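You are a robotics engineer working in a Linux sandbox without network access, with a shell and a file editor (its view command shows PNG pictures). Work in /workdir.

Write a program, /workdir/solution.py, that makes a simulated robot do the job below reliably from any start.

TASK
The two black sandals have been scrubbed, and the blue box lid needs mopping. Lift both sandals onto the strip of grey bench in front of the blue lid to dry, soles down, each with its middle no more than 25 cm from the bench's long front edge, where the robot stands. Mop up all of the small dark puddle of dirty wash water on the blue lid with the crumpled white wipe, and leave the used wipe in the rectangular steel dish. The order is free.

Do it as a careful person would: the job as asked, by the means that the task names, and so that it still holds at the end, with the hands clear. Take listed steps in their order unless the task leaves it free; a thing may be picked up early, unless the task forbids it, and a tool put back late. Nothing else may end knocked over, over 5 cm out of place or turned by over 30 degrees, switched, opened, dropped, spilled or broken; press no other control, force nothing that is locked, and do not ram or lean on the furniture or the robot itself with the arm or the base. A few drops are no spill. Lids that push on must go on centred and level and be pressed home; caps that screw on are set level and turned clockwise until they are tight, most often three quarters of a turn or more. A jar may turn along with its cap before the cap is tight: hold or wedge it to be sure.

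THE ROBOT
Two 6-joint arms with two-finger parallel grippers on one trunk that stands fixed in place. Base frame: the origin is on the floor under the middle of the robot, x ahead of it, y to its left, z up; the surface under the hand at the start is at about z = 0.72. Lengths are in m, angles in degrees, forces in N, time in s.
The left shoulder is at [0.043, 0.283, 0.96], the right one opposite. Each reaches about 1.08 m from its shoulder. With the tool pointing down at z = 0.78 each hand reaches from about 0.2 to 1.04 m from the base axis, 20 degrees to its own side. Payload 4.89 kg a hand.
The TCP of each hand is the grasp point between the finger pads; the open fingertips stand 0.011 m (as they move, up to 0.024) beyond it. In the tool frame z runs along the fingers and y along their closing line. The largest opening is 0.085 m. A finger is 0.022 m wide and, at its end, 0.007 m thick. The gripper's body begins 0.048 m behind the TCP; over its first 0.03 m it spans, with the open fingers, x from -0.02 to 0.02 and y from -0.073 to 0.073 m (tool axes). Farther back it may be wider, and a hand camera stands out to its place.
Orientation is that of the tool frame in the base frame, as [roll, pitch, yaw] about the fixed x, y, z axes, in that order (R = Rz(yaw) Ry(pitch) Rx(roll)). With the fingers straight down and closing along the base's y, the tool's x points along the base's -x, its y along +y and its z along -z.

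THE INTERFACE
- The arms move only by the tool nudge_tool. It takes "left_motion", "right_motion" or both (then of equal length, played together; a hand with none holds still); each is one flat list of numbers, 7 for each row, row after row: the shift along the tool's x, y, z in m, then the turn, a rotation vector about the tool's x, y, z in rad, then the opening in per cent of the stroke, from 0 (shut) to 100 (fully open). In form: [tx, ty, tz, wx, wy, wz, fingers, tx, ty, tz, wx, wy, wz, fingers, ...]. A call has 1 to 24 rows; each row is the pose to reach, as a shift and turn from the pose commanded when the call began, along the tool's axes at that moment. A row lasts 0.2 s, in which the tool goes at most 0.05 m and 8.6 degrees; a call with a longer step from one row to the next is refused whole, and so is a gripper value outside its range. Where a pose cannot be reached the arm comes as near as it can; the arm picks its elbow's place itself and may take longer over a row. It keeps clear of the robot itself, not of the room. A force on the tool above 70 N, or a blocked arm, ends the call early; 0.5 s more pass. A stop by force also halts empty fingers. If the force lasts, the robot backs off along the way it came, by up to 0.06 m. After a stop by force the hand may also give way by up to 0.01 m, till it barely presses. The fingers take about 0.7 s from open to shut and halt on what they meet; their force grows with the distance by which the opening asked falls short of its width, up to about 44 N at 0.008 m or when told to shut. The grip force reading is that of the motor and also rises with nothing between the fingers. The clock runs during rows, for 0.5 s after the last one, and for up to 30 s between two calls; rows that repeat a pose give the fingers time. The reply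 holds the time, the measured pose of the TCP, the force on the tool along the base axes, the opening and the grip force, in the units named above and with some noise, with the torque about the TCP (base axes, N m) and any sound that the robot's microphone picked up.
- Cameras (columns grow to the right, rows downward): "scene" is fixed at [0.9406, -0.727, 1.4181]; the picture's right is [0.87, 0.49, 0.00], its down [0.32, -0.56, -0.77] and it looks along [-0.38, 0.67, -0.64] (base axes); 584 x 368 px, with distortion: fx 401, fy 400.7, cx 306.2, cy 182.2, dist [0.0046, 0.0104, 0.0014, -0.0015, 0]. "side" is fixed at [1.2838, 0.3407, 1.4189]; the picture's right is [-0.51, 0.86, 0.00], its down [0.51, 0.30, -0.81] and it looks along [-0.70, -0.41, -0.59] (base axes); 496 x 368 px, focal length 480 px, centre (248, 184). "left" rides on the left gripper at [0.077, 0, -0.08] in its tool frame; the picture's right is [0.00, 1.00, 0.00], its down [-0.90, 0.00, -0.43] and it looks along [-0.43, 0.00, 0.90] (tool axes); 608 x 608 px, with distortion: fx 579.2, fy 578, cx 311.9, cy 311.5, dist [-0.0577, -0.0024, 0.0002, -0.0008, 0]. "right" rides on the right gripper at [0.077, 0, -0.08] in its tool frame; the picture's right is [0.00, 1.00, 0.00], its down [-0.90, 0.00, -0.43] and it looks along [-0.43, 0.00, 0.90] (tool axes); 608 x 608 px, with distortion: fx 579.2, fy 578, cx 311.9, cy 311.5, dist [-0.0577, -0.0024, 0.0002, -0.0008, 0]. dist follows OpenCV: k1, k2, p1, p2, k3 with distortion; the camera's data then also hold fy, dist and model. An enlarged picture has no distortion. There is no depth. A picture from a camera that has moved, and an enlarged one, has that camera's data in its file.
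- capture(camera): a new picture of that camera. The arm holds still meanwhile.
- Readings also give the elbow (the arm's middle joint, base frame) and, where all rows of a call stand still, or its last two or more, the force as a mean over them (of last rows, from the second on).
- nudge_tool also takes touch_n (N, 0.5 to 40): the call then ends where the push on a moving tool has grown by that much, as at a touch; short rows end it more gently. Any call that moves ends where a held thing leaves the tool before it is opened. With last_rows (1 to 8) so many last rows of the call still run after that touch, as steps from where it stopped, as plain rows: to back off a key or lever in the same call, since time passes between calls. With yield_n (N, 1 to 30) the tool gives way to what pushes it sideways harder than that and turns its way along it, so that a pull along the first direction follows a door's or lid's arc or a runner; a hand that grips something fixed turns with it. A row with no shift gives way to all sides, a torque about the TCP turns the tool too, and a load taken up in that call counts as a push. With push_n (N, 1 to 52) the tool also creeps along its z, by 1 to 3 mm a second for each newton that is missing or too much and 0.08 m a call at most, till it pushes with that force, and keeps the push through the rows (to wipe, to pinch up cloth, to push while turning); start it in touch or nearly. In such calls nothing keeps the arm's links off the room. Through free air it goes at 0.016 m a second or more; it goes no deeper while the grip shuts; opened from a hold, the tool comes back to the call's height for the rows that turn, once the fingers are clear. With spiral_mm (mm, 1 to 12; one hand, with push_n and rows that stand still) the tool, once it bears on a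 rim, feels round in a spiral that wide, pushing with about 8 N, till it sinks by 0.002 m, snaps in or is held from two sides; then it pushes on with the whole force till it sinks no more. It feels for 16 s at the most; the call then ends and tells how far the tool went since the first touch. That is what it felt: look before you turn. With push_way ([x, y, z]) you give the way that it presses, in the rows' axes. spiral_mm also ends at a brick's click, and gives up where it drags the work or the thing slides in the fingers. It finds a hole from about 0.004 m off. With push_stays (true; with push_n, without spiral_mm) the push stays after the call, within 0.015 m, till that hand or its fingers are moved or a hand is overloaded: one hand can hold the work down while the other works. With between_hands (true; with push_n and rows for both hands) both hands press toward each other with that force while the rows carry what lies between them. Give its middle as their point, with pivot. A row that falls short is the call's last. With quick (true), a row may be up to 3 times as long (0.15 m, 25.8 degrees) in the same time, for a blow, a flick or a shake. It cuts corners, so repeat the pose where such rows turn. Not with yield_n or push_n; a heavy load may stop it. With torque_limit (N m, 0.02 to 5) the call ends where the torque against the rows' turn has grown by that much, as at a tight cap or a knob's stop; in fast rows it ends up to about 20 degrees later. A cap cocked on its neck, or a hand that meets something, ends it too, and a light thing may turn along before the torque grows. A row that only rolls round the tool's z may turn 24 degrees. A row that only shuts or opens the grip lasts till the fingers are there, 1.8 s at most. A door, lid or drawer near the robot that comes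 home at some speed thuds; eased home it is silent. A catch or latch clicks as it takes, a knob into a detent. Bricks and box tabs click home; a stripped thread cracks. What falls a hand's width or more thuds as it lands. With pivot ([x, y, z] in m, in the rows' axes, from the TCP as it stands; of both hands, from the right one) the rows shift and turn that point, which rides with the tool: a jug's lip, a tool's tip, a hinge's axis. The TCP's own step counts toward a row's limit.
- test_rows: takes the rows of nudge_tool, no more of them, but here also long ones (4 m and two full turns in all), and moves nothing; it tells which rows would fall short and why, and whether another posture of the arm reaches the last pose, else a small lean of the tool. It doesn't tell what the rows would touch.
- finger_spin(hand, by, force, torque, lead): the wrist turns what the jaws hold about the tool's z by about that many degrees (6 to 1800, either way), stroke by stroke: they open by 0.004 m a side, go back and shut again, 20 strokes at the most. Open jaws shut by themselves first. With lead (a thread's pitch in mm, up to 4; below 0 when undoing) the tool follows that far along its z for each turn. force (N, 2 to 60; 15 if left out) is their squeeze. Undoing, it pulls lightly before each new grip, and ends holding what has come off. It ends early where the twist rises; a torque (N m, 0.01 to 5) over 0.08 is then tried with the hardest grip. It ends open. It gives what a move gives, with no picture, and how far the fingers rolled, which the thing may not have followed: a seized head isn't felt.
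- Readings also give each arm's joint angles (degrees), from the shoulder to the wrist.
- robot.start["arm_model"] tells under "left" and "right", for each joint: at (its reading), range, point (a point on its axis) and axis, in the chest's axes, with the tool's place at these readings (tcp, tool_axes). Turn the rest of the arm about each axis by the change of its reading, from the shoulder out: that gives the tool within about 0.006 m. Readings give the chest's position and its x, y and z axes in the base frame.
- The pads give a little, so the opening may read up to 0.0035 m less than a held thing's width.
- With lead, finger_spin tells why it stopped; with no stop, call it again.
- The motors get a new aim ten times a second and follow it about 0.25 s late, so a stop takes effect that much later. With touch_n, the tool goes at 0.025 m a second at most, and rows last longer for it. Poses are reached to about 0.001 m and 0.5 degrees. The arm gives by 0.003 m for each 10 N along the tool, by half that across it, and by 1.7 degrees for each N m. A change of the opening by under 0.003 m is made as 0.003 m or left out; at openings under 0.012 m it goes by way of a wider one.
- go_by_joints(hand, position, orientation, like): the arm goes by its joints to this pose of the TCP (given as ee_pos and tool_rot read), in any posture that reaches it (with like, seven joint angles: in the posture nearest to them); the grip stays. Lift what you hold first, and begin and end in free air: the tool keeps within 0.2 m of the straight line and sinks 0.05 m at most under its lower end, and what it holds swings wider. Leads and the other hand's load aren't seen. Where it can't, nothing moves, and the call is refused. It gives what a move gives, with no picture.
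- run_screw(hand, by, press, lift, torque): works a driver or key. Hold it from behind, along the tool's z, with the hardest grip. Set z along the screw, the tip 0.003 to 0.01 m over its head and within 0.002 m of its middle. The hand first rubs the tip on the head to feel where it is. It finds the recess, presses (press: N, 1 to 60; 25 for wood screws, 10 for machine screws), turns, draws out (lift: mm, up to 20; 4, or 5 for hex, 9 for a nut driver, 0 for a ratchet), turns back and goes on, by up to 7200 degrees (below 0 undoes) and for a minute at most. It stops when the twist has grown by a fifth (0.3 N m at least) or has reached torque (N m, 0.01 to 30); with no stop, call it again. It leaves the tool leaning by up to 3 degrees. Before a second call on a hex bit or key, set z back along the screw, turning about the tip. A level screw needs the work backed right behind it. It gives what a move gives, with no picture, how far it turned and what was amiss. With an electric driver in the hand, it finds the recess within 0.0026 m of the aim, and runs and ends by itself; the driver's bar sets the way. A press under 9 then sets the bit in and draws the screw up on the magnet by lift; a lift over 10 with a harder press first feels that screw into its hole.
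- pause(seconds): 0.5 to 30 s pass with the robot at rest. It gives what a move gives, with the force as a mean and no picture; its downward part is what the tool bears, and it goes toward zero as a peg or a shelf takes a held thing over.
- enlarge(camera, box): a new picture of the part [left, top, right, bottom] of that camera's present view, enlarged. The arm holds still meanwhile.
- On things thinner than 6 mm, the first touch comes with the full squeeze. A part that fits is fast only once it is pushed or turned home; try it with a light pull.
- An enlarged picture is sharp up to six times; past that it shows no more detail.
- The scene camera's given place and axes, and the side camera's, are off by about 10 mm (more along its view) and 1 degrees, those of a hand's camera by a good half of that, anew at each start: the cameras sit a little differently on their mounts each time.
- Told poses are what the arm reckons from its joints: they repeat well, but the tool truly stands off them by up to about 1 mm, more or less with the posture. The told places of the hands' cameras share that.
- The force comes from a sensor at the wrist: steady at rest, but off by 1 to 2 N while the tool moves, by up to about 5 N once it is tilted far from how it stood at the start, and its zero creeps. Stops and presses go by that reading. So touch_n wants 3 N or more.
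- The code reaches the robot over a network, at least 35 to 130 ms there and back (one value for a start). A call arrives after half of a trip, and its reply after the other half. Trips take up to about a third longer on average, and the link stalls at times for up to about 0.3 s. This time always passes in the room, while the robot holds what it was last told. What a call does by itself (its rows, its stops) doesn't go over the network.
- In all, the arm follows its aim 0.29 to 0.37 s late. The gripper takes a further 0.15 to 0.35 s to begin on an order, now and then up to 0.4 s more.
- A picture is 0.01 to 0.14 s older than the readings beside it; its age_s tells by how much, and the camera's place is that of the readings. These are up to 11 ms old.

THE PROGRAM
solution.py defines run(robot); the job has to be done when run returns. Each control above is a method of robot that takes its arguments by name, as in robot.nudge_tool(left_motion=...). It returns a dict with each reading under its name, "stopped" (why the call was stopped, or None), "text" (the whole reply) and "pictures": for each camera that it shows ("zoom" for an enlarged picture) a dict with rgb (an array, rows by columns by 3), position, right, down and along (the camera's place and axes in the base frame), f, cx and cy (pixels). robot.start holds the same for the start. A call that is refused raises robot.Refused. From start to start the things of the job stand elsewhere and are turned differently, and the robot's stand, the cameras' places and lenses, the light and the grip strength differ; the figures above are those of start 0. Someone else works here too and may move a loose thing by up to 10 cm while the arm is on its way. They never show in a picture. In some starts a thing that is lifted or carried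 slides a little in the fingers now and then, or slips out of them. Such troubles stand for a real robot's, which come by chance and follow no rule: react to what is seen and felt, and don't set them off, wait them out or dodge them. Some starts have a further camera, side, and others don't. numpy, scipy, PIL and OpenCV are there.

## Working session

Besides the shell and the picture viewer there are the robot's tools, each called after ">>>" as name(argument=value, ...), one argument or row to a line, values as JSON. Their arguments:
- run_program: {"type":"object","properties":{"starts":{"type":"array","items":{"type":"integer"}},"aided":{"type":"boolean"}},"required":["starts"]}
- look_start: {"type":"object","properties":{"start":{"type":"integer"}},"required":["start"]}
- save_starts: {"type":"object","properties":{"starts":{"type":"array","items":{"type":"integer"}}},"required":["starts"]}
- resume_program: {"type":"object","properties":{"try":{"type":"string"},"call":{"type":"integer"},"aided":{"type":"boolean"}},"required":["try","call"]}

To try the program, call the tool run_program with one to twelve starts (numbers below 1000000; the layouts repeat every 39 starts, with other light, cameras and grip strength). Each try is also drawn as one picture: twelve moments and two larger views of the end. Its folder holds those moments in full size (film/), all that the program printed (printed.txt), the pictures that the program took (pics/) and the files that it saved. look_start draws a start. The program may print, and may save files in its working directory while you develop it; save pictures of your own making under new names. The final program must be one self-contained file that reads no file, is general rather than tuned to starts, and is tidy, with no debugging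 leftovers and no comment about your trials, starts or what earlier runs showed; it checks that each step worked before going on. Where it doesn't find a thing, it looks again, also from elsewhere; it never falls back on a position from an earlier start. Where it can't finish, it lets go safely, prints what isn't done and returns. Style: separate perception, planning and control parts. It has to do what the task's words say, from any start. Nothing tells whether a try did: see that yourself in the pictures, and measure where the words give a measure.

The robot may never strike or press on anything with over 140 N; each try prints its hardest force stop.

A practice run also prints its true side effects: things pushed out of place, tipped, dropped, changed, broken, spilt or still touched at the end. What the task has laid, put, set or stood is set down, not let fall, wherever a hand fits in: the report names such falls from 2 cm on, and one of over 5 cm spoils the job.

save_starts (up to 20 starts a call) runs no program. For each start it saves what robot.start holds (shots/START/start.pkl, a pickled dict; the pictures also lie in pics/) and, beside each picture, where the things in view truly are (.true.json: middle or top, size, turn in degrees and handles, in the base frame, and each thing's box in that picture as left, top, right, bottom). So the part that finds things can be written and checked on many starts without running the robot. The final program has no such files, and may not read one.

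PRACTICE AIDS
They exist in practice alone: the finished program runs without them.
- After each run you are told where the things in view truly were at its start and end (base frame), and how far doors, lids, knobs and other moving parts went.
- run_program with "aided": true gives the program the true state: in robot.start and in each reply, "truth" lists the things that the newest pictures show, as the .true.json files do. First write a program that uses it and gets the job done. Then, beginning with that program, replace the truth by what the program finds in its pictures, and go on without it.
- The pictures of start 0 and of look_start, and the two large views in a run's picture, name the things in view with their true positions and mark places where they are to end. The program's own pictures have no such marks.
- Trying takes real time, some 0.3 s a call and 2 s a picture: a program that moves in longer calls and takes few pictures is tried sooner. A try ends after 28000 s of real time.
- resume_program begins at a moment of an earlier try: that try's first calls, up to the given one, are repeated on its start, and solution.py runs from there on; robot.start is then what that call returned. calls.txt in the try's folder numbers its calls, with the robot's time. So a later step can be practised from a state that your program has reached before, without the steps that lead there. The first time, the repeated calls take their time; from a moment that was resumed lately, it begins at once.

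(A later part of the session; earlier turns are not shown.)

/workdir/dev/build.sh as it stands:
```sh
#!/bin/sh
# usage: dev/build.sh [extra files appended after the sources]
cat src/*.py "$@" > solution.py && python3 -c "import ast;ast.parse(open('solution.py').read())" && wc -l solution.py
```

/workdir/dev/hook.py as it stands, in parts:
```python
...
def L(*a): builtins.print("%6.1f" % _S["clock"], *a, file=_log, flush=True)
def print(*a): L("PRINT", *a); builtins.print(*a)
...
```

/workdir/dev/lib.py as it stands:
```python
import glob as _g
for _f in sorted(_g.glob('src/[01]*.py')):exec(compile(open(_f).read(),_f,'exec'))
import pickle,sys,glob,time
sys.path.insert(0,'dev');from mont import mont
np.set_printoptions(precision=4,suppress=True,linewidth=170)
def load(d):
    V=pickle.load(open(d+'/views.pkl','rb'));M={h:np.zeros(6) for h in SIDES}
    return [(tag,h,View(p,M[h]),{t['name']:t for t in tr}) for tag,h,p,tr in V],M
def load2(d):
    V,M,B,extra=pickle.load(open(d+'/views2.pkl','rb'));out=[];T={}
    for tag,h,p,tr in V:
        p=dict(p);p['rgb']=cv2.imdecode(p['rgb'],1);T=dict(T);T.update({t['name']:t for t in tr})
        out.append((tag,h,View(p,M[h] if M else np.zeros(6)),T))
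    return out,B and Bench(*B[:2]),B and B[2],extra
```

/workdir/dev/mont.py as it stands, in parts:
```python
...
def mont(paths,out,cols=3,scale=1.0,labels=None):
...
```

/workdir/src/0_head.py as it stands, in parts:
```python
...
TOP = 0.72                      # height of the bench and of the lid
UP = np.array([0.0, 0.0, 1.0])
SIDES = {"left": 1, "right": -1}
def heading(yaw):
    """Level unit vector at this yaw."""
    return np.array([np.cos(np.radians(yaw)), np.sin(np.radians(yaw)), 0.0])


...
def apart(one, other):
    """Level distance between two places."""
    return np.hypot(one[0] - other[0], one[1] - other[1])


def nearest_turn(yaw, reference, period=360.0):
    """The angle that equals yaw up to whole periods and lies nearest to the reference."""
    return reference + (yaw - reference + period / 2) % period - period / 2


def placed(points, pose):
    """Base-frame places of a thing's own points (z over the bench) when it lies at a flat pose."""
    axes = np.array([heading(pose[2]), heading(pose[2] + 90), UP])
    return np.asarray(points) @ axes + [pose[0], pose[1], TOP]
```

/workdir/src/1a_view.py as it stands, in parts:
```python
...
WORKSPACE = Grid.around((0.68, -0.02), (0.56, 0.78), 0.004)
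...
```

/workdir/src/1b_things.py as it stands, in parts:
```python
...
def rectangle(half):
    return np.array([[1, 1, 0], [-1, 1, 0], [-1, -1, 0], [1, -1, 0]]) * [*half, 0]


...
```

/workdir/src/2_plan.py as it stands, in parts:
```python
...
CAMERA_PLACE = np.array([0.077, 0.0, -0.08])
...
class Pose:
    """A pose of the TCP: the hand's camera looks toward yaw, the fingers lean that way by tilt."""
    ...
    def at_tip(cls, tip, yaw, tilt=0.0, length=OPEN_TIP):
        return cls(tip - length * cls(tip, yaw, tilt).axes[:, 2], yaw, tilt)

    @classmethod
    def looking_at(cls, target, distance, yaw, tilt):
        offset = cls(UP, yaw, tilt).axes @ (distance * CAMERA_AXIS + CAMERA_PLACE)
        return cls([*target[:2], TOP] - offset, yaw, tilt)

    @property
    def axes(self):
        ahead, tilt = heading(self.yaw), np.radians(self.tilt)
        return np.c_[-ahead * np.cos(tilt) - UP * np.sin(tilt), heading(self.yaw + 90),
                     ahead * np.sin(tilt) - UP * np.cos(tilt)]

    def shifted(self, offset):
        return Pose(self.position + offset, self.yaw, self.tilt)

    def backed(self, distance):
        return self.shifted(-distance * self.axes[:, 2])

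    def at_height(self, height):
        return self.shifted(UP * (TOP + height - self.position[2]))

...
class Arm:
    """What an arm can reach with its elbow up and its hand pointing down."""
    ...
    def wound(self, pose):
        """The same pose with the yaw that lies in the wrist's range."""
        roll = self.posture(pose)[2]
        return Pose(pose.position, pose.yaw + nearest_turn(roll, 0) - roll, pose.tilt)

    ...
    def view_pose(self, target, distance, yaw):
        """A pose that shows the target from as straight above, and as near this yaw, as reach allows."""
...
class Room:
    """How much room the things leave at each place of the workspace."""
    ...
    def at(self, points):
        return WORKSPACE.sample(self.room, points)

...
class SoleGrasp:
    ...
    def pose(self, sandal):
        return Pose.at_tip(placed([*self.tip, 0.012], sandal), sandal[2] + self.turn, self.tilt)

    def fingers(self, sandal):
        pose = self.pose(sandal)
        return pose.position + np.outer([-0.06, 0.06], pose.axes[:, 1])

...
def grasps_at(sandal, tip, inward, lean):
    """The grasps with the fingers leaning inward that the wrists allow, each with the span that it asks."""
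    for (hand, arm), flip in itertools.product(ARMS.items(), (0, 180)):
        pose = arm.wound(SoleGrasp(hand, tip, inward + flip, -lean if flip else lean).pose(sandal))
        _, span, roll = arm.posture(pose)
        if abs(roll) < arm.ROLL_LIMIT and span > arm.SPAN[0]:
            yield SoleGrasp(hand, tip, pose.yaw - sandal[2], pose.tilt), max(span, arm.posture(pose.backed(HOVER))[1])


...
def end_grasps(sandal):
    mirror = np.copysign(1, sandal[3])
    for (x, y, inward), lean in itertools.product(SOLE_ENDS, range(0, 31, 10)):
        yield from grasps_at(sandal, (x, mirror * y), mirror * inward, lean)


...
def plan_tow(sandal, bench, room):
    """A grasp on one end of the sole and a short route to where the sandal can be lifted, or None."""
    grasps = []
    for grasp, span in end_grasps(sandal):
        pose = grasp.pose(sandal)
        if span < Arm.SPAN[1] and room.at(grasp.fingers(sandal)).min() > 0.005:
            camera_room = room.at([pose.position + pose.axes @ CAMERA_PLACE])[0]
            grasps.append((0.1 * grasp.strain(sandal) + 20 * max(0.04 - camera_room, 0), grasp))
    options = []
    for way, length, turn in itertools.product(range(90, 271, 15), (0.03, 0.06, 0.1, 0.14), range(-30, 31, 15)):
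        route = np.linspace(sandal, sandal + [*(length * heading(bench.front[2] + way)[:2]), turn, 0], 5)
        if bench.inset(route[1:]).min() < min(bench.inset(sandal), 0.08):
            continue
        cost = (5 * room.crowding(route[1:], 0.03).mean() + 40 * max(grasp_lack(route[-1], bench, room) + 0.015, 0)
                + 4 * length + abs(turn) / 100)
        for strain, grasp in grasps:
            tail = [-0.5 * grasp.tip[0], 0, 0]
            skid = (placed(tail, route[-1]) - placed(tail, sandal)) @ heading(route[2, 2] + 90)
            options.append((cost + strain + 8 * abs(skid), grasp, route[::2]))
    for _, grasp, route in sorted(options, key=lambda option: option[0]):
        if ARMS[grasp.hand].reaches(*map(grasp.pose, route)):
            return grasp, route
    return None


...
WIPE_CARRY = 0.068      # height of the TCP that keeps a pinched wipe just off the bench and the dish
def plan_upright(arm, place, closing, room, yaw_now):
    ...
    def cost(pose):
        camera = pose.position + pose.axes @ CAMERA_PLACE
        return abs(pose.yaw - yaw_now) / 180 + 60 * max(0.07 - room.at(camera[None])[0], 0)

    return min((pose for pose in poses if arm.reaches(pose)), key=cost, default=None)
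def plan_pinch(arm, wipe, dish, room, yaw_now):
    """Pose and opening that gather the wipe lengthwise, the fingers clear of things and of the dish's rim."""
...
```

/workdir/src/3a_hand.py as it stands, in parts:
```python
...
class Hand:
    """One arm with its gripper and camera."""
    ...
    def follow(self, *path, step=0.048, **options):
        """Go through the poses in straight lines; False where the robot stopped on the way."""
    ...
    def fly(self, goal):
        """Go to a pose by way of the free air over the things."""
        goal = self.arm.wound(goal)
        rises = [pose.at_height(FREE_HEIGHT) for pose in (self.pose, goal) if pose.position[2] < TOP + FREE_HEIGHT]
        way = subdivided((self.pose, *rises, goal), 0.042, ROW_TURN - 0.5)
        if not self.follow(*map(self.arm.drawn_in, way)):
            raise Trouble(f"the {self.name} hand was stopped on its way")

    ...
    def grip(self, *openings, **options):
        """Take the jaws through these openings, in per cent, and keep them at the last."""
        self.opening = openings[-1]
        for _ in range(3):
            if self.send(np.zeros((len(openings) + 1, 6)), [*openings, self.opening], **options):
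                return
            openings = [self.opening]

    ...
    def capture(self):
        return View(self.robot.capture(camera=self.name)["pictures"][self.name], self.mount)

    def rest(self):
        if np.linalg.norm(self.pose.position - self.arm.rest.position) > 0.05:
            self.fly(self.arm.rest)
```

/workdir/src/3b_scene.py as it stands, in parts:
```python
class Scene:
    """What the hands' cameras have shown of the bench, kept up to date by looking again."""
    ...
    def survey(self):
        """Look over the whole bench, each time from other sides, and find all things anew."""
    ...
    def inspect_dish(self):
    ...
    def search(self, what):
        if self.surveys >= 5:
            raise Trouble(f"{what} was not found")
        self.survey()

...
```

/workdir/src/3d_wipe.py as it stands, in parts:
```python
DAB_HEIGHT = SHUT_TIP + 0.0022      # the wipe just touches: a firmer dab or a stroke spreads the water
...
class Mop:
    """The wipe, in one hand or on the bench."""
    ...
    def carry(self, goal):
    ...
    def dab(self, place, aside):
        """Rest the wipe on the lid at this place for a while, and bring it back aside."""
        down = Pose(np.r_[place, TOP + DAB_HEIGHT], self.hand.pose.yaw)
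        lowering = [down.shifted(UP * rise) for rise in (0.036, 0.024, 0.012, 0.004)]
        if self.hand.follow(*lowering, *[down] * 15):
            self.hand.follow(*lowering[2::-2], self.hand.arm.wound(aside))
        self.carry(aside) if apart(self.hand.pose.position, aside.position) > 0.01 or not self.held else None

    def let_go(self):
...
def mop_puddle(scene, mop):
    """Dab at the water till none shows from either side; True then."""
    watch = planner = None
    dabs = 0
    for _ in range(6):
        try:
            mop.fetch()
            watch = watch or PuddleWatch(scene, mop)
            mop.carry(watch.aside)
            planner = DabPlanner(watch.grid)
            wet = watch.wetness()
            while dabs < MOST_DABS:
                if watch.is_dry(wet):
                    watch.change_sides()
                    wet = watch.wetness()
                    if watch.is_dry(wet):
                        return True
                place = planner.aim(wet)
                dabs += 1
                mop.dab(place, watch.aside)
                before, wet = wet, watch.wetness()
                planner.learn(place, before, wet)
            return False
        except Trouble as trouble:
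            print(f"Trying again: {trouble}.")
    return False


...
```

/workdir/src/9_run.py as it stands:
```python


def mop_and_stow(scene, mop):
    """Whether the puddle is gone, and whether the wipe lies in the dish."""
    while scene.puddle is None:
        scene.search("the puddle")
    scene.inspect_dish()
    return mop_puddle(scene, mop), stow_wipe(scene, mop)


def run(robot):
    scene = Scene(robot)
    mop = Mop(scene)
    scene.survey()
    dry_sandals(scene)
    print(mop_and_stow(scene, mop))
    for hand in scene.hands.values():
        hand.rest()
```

```bash
cd /workdir; python3 - <<'EOF'
p='src/2_plan.py';s=open(p).read()
s=s.replace('''    def shifted(self, offset):
''','''    @property
    def camera(self):
        return self.position + self.axes @ CAMERA_PLACE

    def shifted(self, offset):
''')
s=s.replace("if abs(roll) < arm.ROLL_LIMIT and span > arm.SPAN[0]:","if abs(roll) < arm.ROLL_LIMIT and span > arm.SPAN[0] and pose.camera[2] > TOP + 0.05:")
s=s.replace("SOLE_ENDS, range(0, 31, 10)","SOLE_ENDS, range(0, 41, 10)")
s=s.replace('''        pose = grasp.pose(sandal)
        if span < Arm.SPAN[1] and room.at(grasp.fingers(sandal)).min() > 0.005:
            camera_room = room.at([pose.position + pose.axes @ CAMERA_PLACE])[0]
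''','''        if span < Arm.SPAN[1] and room.at(grasp.fingers(sandal)).min() > 0.005:
            camera_room = room.at([grasp.pose(sandal).camera])[0]
''')
s=s.replace('''        camera = pose.position + pose.axes @ CAMERA_PLACE
        return abs(pose.yaw - yaw_now) / 180 + 60 * max(0.07 - room.at(camera[None])[0], 0)
''','''        return abs(pose.yaw - yaw_now) / 180 + 60 * max(0.07 - room.at([pose.camera])[0], 0)
''')
open(p,'w').write(s)
p='src/3d_wipe.py';s=open(p).read()
s=s.replace('''        self.carry(aside) if apart(self.hand.pose.position, aside.position) > 0.01 or not self.held else None
''','''        if apart(self.hand.pose.position, aside.position) > 0.01 or not self.held:
            self.carry(aside)
''')
s=s.replace('''    watch = planner = None
    dabs = 0
''','''    while scene.puddle is None:
        scene.search("the puddle")
    scene.inspect_dish()
    watch = None
    dabs = 0
''')
open(p,'w').write(s)
open('src/9_run.py','w').write('''

def attempt(robot, step, *arguments):
    """What a step returns, or False where it gave up."""
    try:
        return step(*arguments)
    except (Trouble, robot.Refused) as trouble:
        print(f"Giving up a step: {trouble}.")
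        return False


def do_job(robot, scene, mop):
    """For each part of the job, whether it was seen to be done."""
    scene.survey()
    attempt(robot, dry_sandals, scene)
    mopped = attempt(robot, mop_puddle, scene, mop)
    stowed = attempt(robot, stow_wipe, scene, mop)
    attempt(robot, mop.let_go)
    for sandal in list(scene.sandals):
        attempt(robot, scene.inspect_sandal, sandal)
    return attempt(robot, dry_sandals, scene), mopped, stowed


def run(robot):
    scene = Scene(robot)
    results = attempt(robot, do_job, robot, scene, Mop(scene)) or (False,) * 3
    for hand in scene.hands.values():
        attempt(robot, hand.rest)
    parts = ("both sandals on the strip", "the puddle mopped up", "the wipe in the dish")
    for part, done in zip(parts, results):
        print(f"{'Done' if done else 'Not done'}: {part}.")
''')
p='dev/hook.py';s=open(p).read()
s+='''
_dab = Mop.dab
def _dab2(s, place, aside):
    L("dab", (1e3 * (place - s.scene.puddle)).round()); _S.setdefault("extra", []).append((len(_S["views"]), place, s.scene.puddle)); _dab(s, place, aside)
Mop.dab = _dab2
'''
open(p,'w').write(s)
EOF
python3 dev/p3.py 119 121 | sed 's/  */ /g'; dev/build.sh dev/hook.py
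```

```text
119 [ 1.01 -0. 114.85] tow(l [117. -14.] T-20 t-40 d[-12. -7. 0.] 1s) LIFT(r -180 l-5)
121 [ 0.98 -0.09 116.73] tow(l [117. -14.] T-20 t-30 d[-10. 3. 0.] 1s) LIFT(r -180 l-5)
1535 solution.py
```

>>> run_program(
  starts=[3,22],
  aided=true,
)

```text
start 3: the program ran to its end; ended at 432 s after 198 calls; force stops 0; side effects: none; picture: runs/031_start3/film.png
truly, at the start (base frame, m): black right sandal middle [0.766, 0.309, 0.76], turned 136.0 degrees; bench front top [0.428, 0.22, 0.72], turned -90.0 degrees; black left sandal middle [0.98, -0.052, 0.76], turned 128.0 degrees; white wipe middle [0.809, -0.285, 0.731], its own corners [[0.805, -0.205, 0.727], [0.737, -0.35, 0.722], [0.851, -0.383, 0.72], [0.83, -0.211, 0.725]], 61% lying open; steel dish for used swabs middle [0.515, -0.15, 0.729], turned -150.0 degrees; pale blue toothbrush middle [0.77, 0.5, 0.727], turned 0.0 degrees; yellow hand brush middle [0.49, 0.6, 0.732], turned -90.0 degrees; cotton swab middle [0.918, 0.439, 0.747], turned -74.0 degrees; cotton swab middle [0.915, 0.445, 0.743], turned -99.0 degrees; cotton swab middle [0.917, 0.434, 0.741], turned -66.0 degrees; cotton swab middle [0.92, 0.444, 0.743], turned -99.0 degrees; cotton swab middle [0.921, 0.436, 0.741], turned -66.0 degrees; cotton swab middle [0.917, 0.449, 0.738], turned -112.0 degrees; cotton swab middle [0.926, 0.447, 0.746], turned -99.0 degrees; cotton swab middle [0.921, 0.43, 0.735], turned -51.0 degrees; cotton swab middle [0.925, 0.44, 0.741], turned -66.0 degrees
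truly, at the end (base frame, m): black right sandal middle [0.456, 0.367, 0.76], turned -180.0 degrees; bench front top [0.428, 0.22, 0.72], turned -90.0 degrees; black left sandal middle [0.461, 0.147, 0.76], turned 0.0 degrees; white wipe middle [0.507, -0.148, 0.743], its own corners [[0.473, -0.115, 0.753], [0.517, -0.195, 0.736], [0.568, -0.15, 0.732], [0.487, -0.1, 0.741]], 24% lying open; steel dish for used swabs middle [0.515, -0.15, 0.729], turned -150.0 degrees; yellow hand brush middle [0.49, 0.6, 0.732], turned -90.0 degrees; yellow tape roll middle [0.43, 0.75, 0.735], turned -90.0 degrees; cream brush cup middle [0.66, -0.52, 0.768], turned -90.0 degrees
truly, parts that move: steel pump dish slides from 0 (shut) to 6 (open) mm: -0 at the start, -0 to -0 on the way, -0 at the end
Done: both sandals on the strip.
Done: the puddle mopped up.
Done: the wipe in the dish.

start 22: the program ran to its end; ended at 765 s after 371 calls; force stops 0; side effects: none; picture: runs/031_start22/film.png
truly, at the start (base frame, m): black right sandal middle [0.766, 0.259, 0.76], turned 136.0 degrees; bench front top [0.428, 0.17, 0.72], turned -90.0 degrees; black left sandal middle [0.925, -0.042, 0.76], turned -170.0 degrees; white wipe middle [0.809, -0.335, 0.731], its own corners [[0.805, -0.255, 0.727], [0.737, -0.4, 0.722], [0.851, -0.433, 0.72], [0.83, -0.261, 0.725]], 61% lying open; steel dish for used swabs middle [0.515, -0.34, 0.729], turned -58.0 degrees; pale blue toothbrush middle [0.77, 0.45, 0.727], turned 0.0 degrees; cotton swab middle [0.918, 0.389, 0.747], turned -74.0 degrees; cotton swab middle [0.915, 0.395, 0.743], turned -99.0 degrees; cotton swab middle [0.917, 0.384, 0.741], turned -66.0 degrees; cotton swab middle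 [0.92, 0.394, 0.743], turned -99.0 degrees; cotton swab middle [0.921, 0.386, 0.741], turned -66.0 degrees; cotton swab middle [0.926, 0.397, 0.746], turned -99.0 degrees; cotton swab middle [0.917, 0.399, 0.738], turned -112.0 degrees; cotton swab middle [0.925, 0.39, 0.741], turned -66.0 degrees; cotton swab middle [0.931, 0.398, 0.746], turned -99.0 degrees; cotton swab middle [0.922, 0.399, 0.738], turned -112.0 degrees
truly, at the end (base frame, m): black right sandal middle [0.457, 0.315, 0.76], turned -180.0 degrees; bench front top [0.428, 0.17, 0.72], turned -90.0 degrees; black left sandal middle [0.459, 0.097, 0.76], turned 180.0 degrees; white wipe middle [0.461, -0.348, 0.738], its own corners [[0.425, -0.383, 0.732], [0.508, -0.341, 0.728], [0.474, -0.287, 0.745], [0.418, -0.365, 0.726]], 22% lying open; steel dish for used swabs middle [0.515, -0.34, 0.729], turned -58.0 degrees; yellow hand brush middle [0.49, 0.55, 0.732], turned -90.0 degrees; yellow tape roll middle [0.43, 0.7, 0.735], turned -90.0 degrees; cream brush cup middle [0.66, -0.57, 0.768], turned -90.0 degrees
truly, parts that move: steel pump dish slides from 0 (shut) to 6 (open) mm: -0 at the start, -0 to -0 on the way, -0 at the end
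Done: both sandals on the strip.
Not done: the puddle mopped up.
Done: the wipe in the dish.
```

```bash
cd /workdir; cat > dev/s2.sh <<'EOF'
#!/bin/sh
for d in "$@"; do echo "== $d"; grep ' wet \| dab \|PRINT\|plan_pinch\|wipe_in_dish' $d/log.txt | sed 's/ cpu.*//; s/ max.*//; s/^ *[0-9.]* //; s/  */ /g; s/wet //; s/dab \[ */[/; s/\.\]/]/; s/\. /,/' | tr '\n' ' '; echo; done
EOF
chmod +x dev/s2.sh; dev/s2.sh runs/031*; grep '   #.* W\[' runs/031_start22/log.txt | sed 's/  */ /g' | cut -c1-175 | sed -n '1,12p' ; echo; grep '   #.* W\[' runs/031_start22/log.txt | sed 's/  */ /g' | cut -c1-175 | tail -9
```

```text
== runs/031_start22
plan_pinch [Pose(position=([ 0.8052, -0.346 , 0.788 ]), yaw=np.float64(-4.64984249258751), tilt=0.0), 100]  1806 [1,-3] 1516 [-24,-4] 1061 [-37,-10] 937 [-44,-16] 685 [-63,-31] 581 [-28,8] 481 [-17,-28] 275 [21,-8] 70 [7,12] 28 [-76,-53] 17 [-74,-26] 15 [-76,-49] 12 [-75,-45] 20 [-77,-53] 11 [-78,-32] 13 [-79,-27] 8 [-80,-68] 5 [-76,-42] 15 [-77,-63] 16 [-73,-61] 3 [-73,-30] 7 [-81,-70] 15 [-73,-46] 3 [-74,-38] 15 [-72,-47] 18 [-79,-62] 18 [-72,-47] 15 [-79,-27] 15 [-74,-59] 10 [-80,-63] 4 [-81,-37] 15 [-76,-63] 15 [-77,-34] 14 [-79,-27] 12 [-80,16] 16 [-81,29] 14 [-79,-26] 14 [-79,15] 13 [-79,-25] 17 [-73,-54] 3 [-79,-30] 22 [-74,-48] 17 [-72,-29] 22 [-72,65] 21 [-72,9] 14 [-72,1] 18 [-72,-25] 21 [-71,-42] 21 [-72,18] 15 [-73,66] 13 [-73,45] 14 [-71,-56] 22 [-73,28] 20 [-72,38] 16 [-71,-2] 18 [-72,81] 20 [-72,20] 23 [-70,-60] 16 [-70,-38] 19 [-70,-49] 27 wipe_in_dish True  PRINT Done: both sandals on the strip. PRINT Not done: the puddle mopped up. PRINT Done: the wipe in the dish. 
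== runs/031_start3
plan_pinch [Pose(position=([ 0.8048, -0.2974, 0.788 ]), yaw=np.float64(-4.8737868916973355), tilt=0.0), 100]  1804 [-3,-1] 1589 [-30,5] 1183 [-11,32] 959 [-35,31] 641 [-18,23] 438 [-34,39] 408 [-14,27] 292 [-2,35] 238 [-24,16] 110 [22,-6] 18 [15,-3] 12 [-41,2] 0 0 wipe_in_dish True  PRINT Done: both sandals on the strip. PRINT Done: the puddle mopped up. PRINT Done: the wipe in the dish. 
 220.8 #104 right [0.8058, -0.3459, 0.7751] F [0.5, -0.2, 0.6] w 0.0847 0.0 W[0.809 -0.335 0.731 lo0 top30] 
 223.7 #105 right [0.805, -0.3458, 0.7322] F [0.3, 0.2, 1.0] w 0.0851 0.6 {'touch_n': 4} W[0.811 -0.333 0.730 lo0 top33] stopped in row 12 (right hand): the force on the tool 
 231.3 #106 right [0.8058, -0.3458, 0.7448] F [0.5, 0.9, 4.0] w 0.0025 5.3 {'push_n': 4} W[0.809 -0.341 0.736 lo3 top49] 
 232.6 #107 right [0.8038, -0.3459, 0.7867] F [0.0, -0.4, 0.0] w 0.0025 5.1 W[0.807 -0.341 0.774 lo29 top90] 
 236.4 #108 right [0.732, -0.069, 0.7877] F [0.4, -0.3, 0.0] w 0.0025 4.7 W[0.728 -0.067 0.774 lo23 top92] 
 245.7 #115 right [0.733, -0.0679, 0.7878] F [0.2, -0.3, 0.3] w 0.0025 4.7 W[0.728 -0.065 0.774 lo24 top92] 
 252.3 #118 right [0.7339, 0.0779, 0.7459] F [0.0, -0.2, 0.9] w 0.0025 4.8 W[0.729 0.080 0.736 lo2 top51] 
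 253.4 #119 right [0.7334, 0.0784, 0.7462] F [0.5, -0.3, 0.6] w 0.0025 5.2 W[0.729 0.081 0.737 lo2 top51] 
 255.5 #120 right [0.7322, -0.0683, 0.789] F [0.3, 0.5, 0.0] w 0.0025 4.9 W[0.727 -0.066 0.776 lo26 top92] 
 260.6 #122 right [0.7091, 0.0777, 0.7459] F [0.2, -0.2, 0.4] w 0.0025 4.9 W[0.705 0.080 0.736 lo2 top51] 
 261.8 #123 right [0.7083, 0.0768, 0.746] F [1.0, 0.0, 0.7] w 0.0025 4.9 W[0.704 0.079 0.737 lo2 top51] 
 264.5 #124 right [0.7327, -0.0667, 0.7876] F [0.2, 0.0, 0.8] w 0.0025 4.5 W[0.728 -0.064 0.774 lo24 top92] 

 722.2 #350 right [0.6627, 0.0438, 0.7462] F [0.6, 0.2, 0.4] w 0.0025 4.6 W[0.658 0.046 0.736 lo1 top51] 
 723.1 #351 right [0.6627, 0.0438, 0.7462] F [0.5, -0.1, 0.5] w 0.0025 5.1 W[0.658 0.046 0.736 lo1 top51] 
 724.9 #352 right [0.7327, -0.0691, 0.7884] F [0.2, 0.4, -0.3] w 0.0025 5.1 W[0.728 -0.066 0.775 lo24 top92] 
 729.8 #354 right [0.6635, 0.0334, 0.7451] F [0.4, 0.2, 0.8] w 0.0025 4.9 W[0.659 0.036 0.736 lo0 top50] 
 730.8 #355 right [0.663, 0.0325, 0.7461] F [0.6, -0.1, 0.5] w 0.0025 4.8 W[0.659 0.035 0.736 lo0 top51] 
 732.5 #356 right [0.7326, -0.0697, 0.7879] F [0.5, -0.3, -0.5] w 0.0025 4.8 W[0.727 -0.067 0.774 lo23 top92] 
 740.2 #359 right [0.5143, -0.3395, 0.7878] F [0.9, 0.1, -0.1] w 0.0025 4.9 W[0.509 -0.340 0.774 lo20 top92] 
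 743.0 #360 right [0.5145, -0.3396, 0.7492] F [0.6, 0.0, 1.2] w 0.0025 5.1 {'touch_n': 4} W[0.510 -0.339 0.742 lo9 top54] stopped in row 10 (right hand): the force on the tool
 744.7 #361 right [0.5146, -0.3395, 0.7489] F [1.2, 0.1, 2.6] w 0.0213 0.1 W[0.509 -0.340 0.742 lo9 top52] 
```

View /workdir/runs/031_start22/film.png

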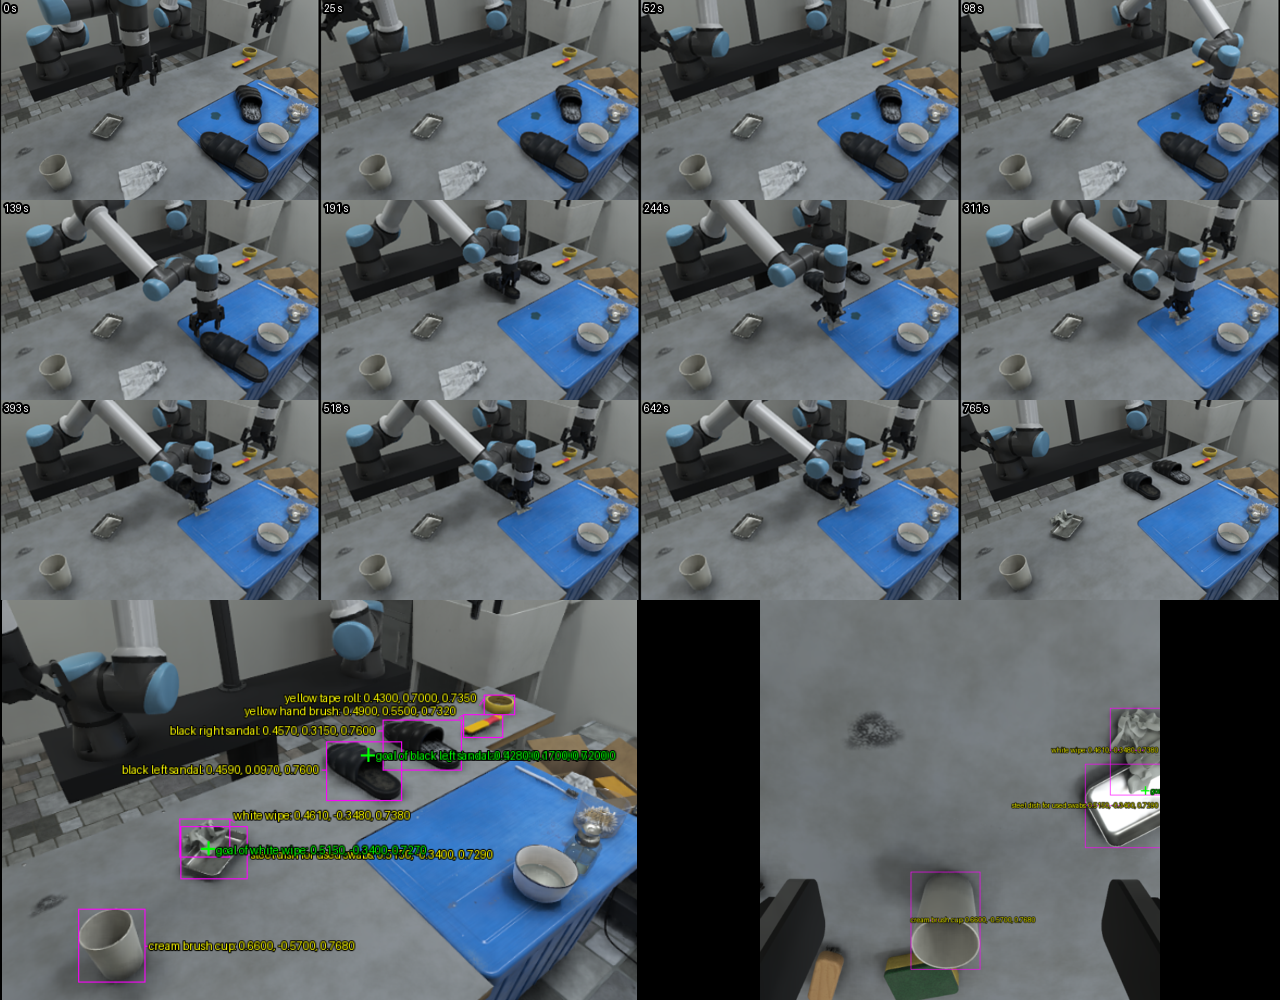

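```bash
cd /workdir; cat > dev/v5.py <<'EOF'
exec(open('dev/lib.py').read())
ims=[];lab=[]
for d in sys.argv[1:]:
    V,bench,cl,ex=load2(d)
    for tag,h,v,T in V:
        if 'wipe_in_dish' in tag or 'stow' in tag or (tag.startswith('close_views/inspect_dish') and False):
            ims.append(v.picture['rgb'][...,::-1]);lab.append(d[-7:]+tag[:20])
    last=[x for x in V if x[0].startswith('look/close_views/inspect_dish')][-1];ims.append(last[2].picture['rgb'][...,::-1]);lab.append(d[-7:])
    W=[x for x in V if 'wetness' in x[0] or x[0].startswith('__init__')]
    ims.append(W[-1][2].picture['rgb'][...,::-1]);lab.append('last watch')
    ims.append(W[3][2].picture['rgb'][...,::-1]);lab.append('first watch')
mont(ims,'view/a.png',3,.75,lab)
EOF
python3 dev/v5.py runs/031_start22 runs/031_start3; tail -22 runs/031_start22/log.txt | sed 's/  */ /g' | cut -c1-150 | grep -v '#3[45]'
```

```text
 724.9 wet 19 max 0.29 clarity 0.94
 724.9 dab [-70. -49.]
 732.5 wet 27 max 0.34 clarity 0.94
 732.5 mop_puddle False cpu 6.8
 736.7 plan_carry_height 0.068 cpu 0.0
 743.0 #360 right [0.5145, -0.3396, 0.7492] F [0.6, 0.0, 1.2] w 0.0025 5.1 {'touch_n': 4} W[0.510 -0.339 0.742 lo9 top54] stopped in row 10 (right han
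 744.7 #361 right [0.5146, -0.3395, 0.7489] F [1.2, 0.1, 2.6] w 0.0213 0.1 W[0.509 -0.340 0.742 lo9 top52] 
 750.1 find_dish (np.float64(0.47), 'ERR [-6.5 -4. ] dyaw -0.5 tilt 0 z 0.729')
 750.1 wipes_in [] cpu 0.0
 750.1 wipe_in_dish True cpu 0.2
 750.1 stow_wipe True cpu 0.3
 756.8 inspect_sandal [ 0.4581 0.3157 180.416 1. ] ERR [1.1 0.7] dyaw 0.4 tilt 0 z 0.76 cpu 1.2
 760.1 inspect_sandal [ 0.4601 0.0973 179.9035 -1. ] ERR [1.1 0.3] dyaw -0.1 tilt 0 z 0.76 cpu 1.2
 760.1 dry_sandals True cpu 0.0
 764.5 PRINT Done: both sandals on the strip.
 764.5 PRINT Not done: the puddle mopped up.
 764.5 PRINT Done: the wipe in the dish.
 764.5 end
```

View /workdir/view/a.png

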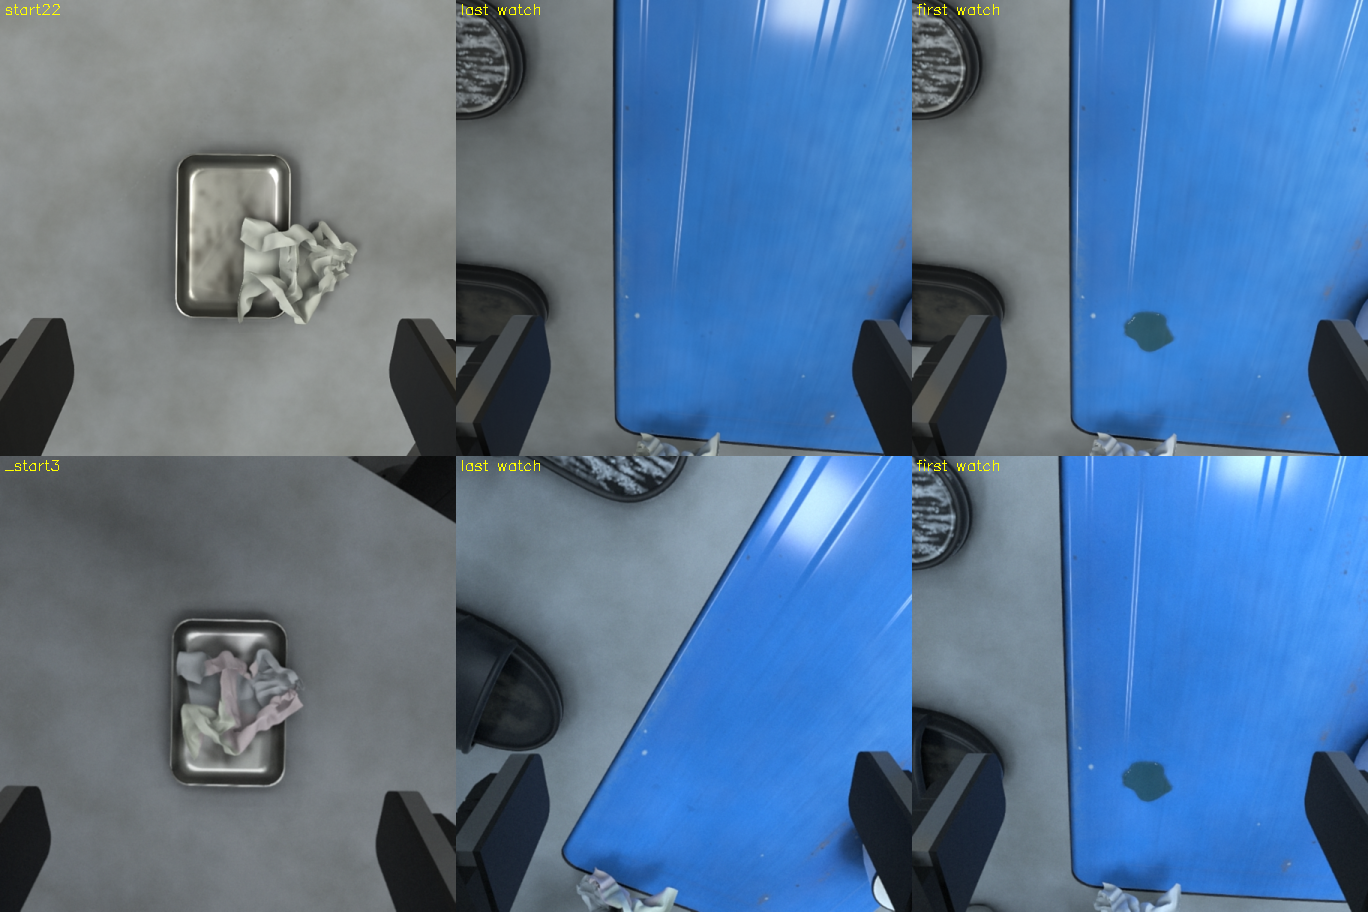

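```bash
cd /workdir; cat > dev/x10.py <<'EOF'


import builtins,random,os,pickle
random.seed(os.urandom(8))
_log=open('log.txt','w')
np.set_printoptions(precision=0,suppress=True,linewidth=200)
def run(robot):
    Hs={h:Hand(robot,h) for h in SIDES};last={t['name']:t for t in robot.start['truth']};H=Hs['right'];Hs['left'].rest();pics=[]
    def T(n):
        for t in H.reply['truth']:last[t['name']]=t
        return last[n]
    def P(*a):builtins.print(*a,file=_log,flush=True)
    def D():t=T('steel dish for used swabs');return np.r_[t['centre'][:2],t['yaw']]
    def W():
        t=T('white wipe');d=D();e=np.array(t['centre'][:2])-d[:2]
        return '(%d,%d z%d)'%(1e3*e@heading(d[2])[:2],1e3*e@heading(d[2]+90)[:2],1e3*(t['centre'][2]-.72))
    def pinch(p,opening):
        H.fly(p.at_height(.11));H.opening=opening;H.follow(p.at_height(.055));H.follow(p.at_height(0),step=.005,touch_n=4)
        H.grip(opening*2/3,opening/3,0,push_n=4);H.follow(p,step=.015)
    w=np.r_[T('white wipe')['centre'][:2]+np.array([-.004,-.012]),85.];p=Pose(np.r_[w[:2],TOP+WIPE_CARRY],-5.);pinch(p,100)
    for i in range(3):H.follow(p.at_height(.04),p.at_height(DAB_HEIGHT),p.at_height(DAB_HEIGHT),p.at_height(DAB_HEIGHT),p.at_height(.05),p,step=.012)
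    variants=[(25,0),(50,0),(100,0),(25,1),(12,0),(50,2)];random.shuffle(variants)
    for i,(op,extra) in enumerate(variants[:4]):
        d=D();yaw=nearest_turn(d[2]+90,H.pose.yaw,180);p=H.arm.wound(Pose(np.r_[d[:2],TOP+WIPE_CARRY],yaw));w0=H.width
        H.follow(p,step=.03);out='i%d op%d x%d w%.1f hang%s'%(i,op,extra,w0*1e3,W())
        H.follow(p.at_height(.02),step=.005,touch_n=4);out+=' h%d%s'%(1e3*(H.pose.position[2]-.72),W());low=H.pose
        H.grip(op);out+=' open'+W()
        if extra==1:H.follow(low.shifted(UP*.015),low.shifted(UP*.003),low.shifted(UP*.015),step=.015)
        if extra==2:H.follow(low.shifted(UP*.015));H.grip(20)
        for h in(.05,.07,.1,.135):H.follow(low.at_height(h),step=.015);out+=' '+W()
        H.grip(100);out+=' full'+W()
        H.fly(H.arm.view_pose(d,.36,H.pose.yaw));r=robot.capture(camera='right');pic=dict(r['pictures']['right']);pic['rgb']=cv2.imencode('.png',pic['rgb'])[1];pics.append(('rel','right',pic,r['truth']))
        P(out,'dish',(D()-d)*[1e3,1e3,1])
        if i<3:
            c=np.array(T('white wipe')['centre']);pl=plan_pinch(H.arm,np.r_[c[:2],D()[2]],D(),Room(np.zeros(WORKSPACE.shape,bool),[placed(rectangle((.01,.01)),[1.1,.6,0])]),H.pose.yaw)
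            pinch(*pl);P('   repinch op%d off%s w%.1f'%(pl[1],1e3*(pl[0].position-c)[:2],H.width*1e3),W(),'dish',(D()-d)*[1e3,1e3,1])
            if H.width<.0009:break
    pickle.dump((pics,None,None,None),open('views2.pkl','wb'))
EOF
dev/build.sh dev/x10.py
```

```text
1492 solution.py
```

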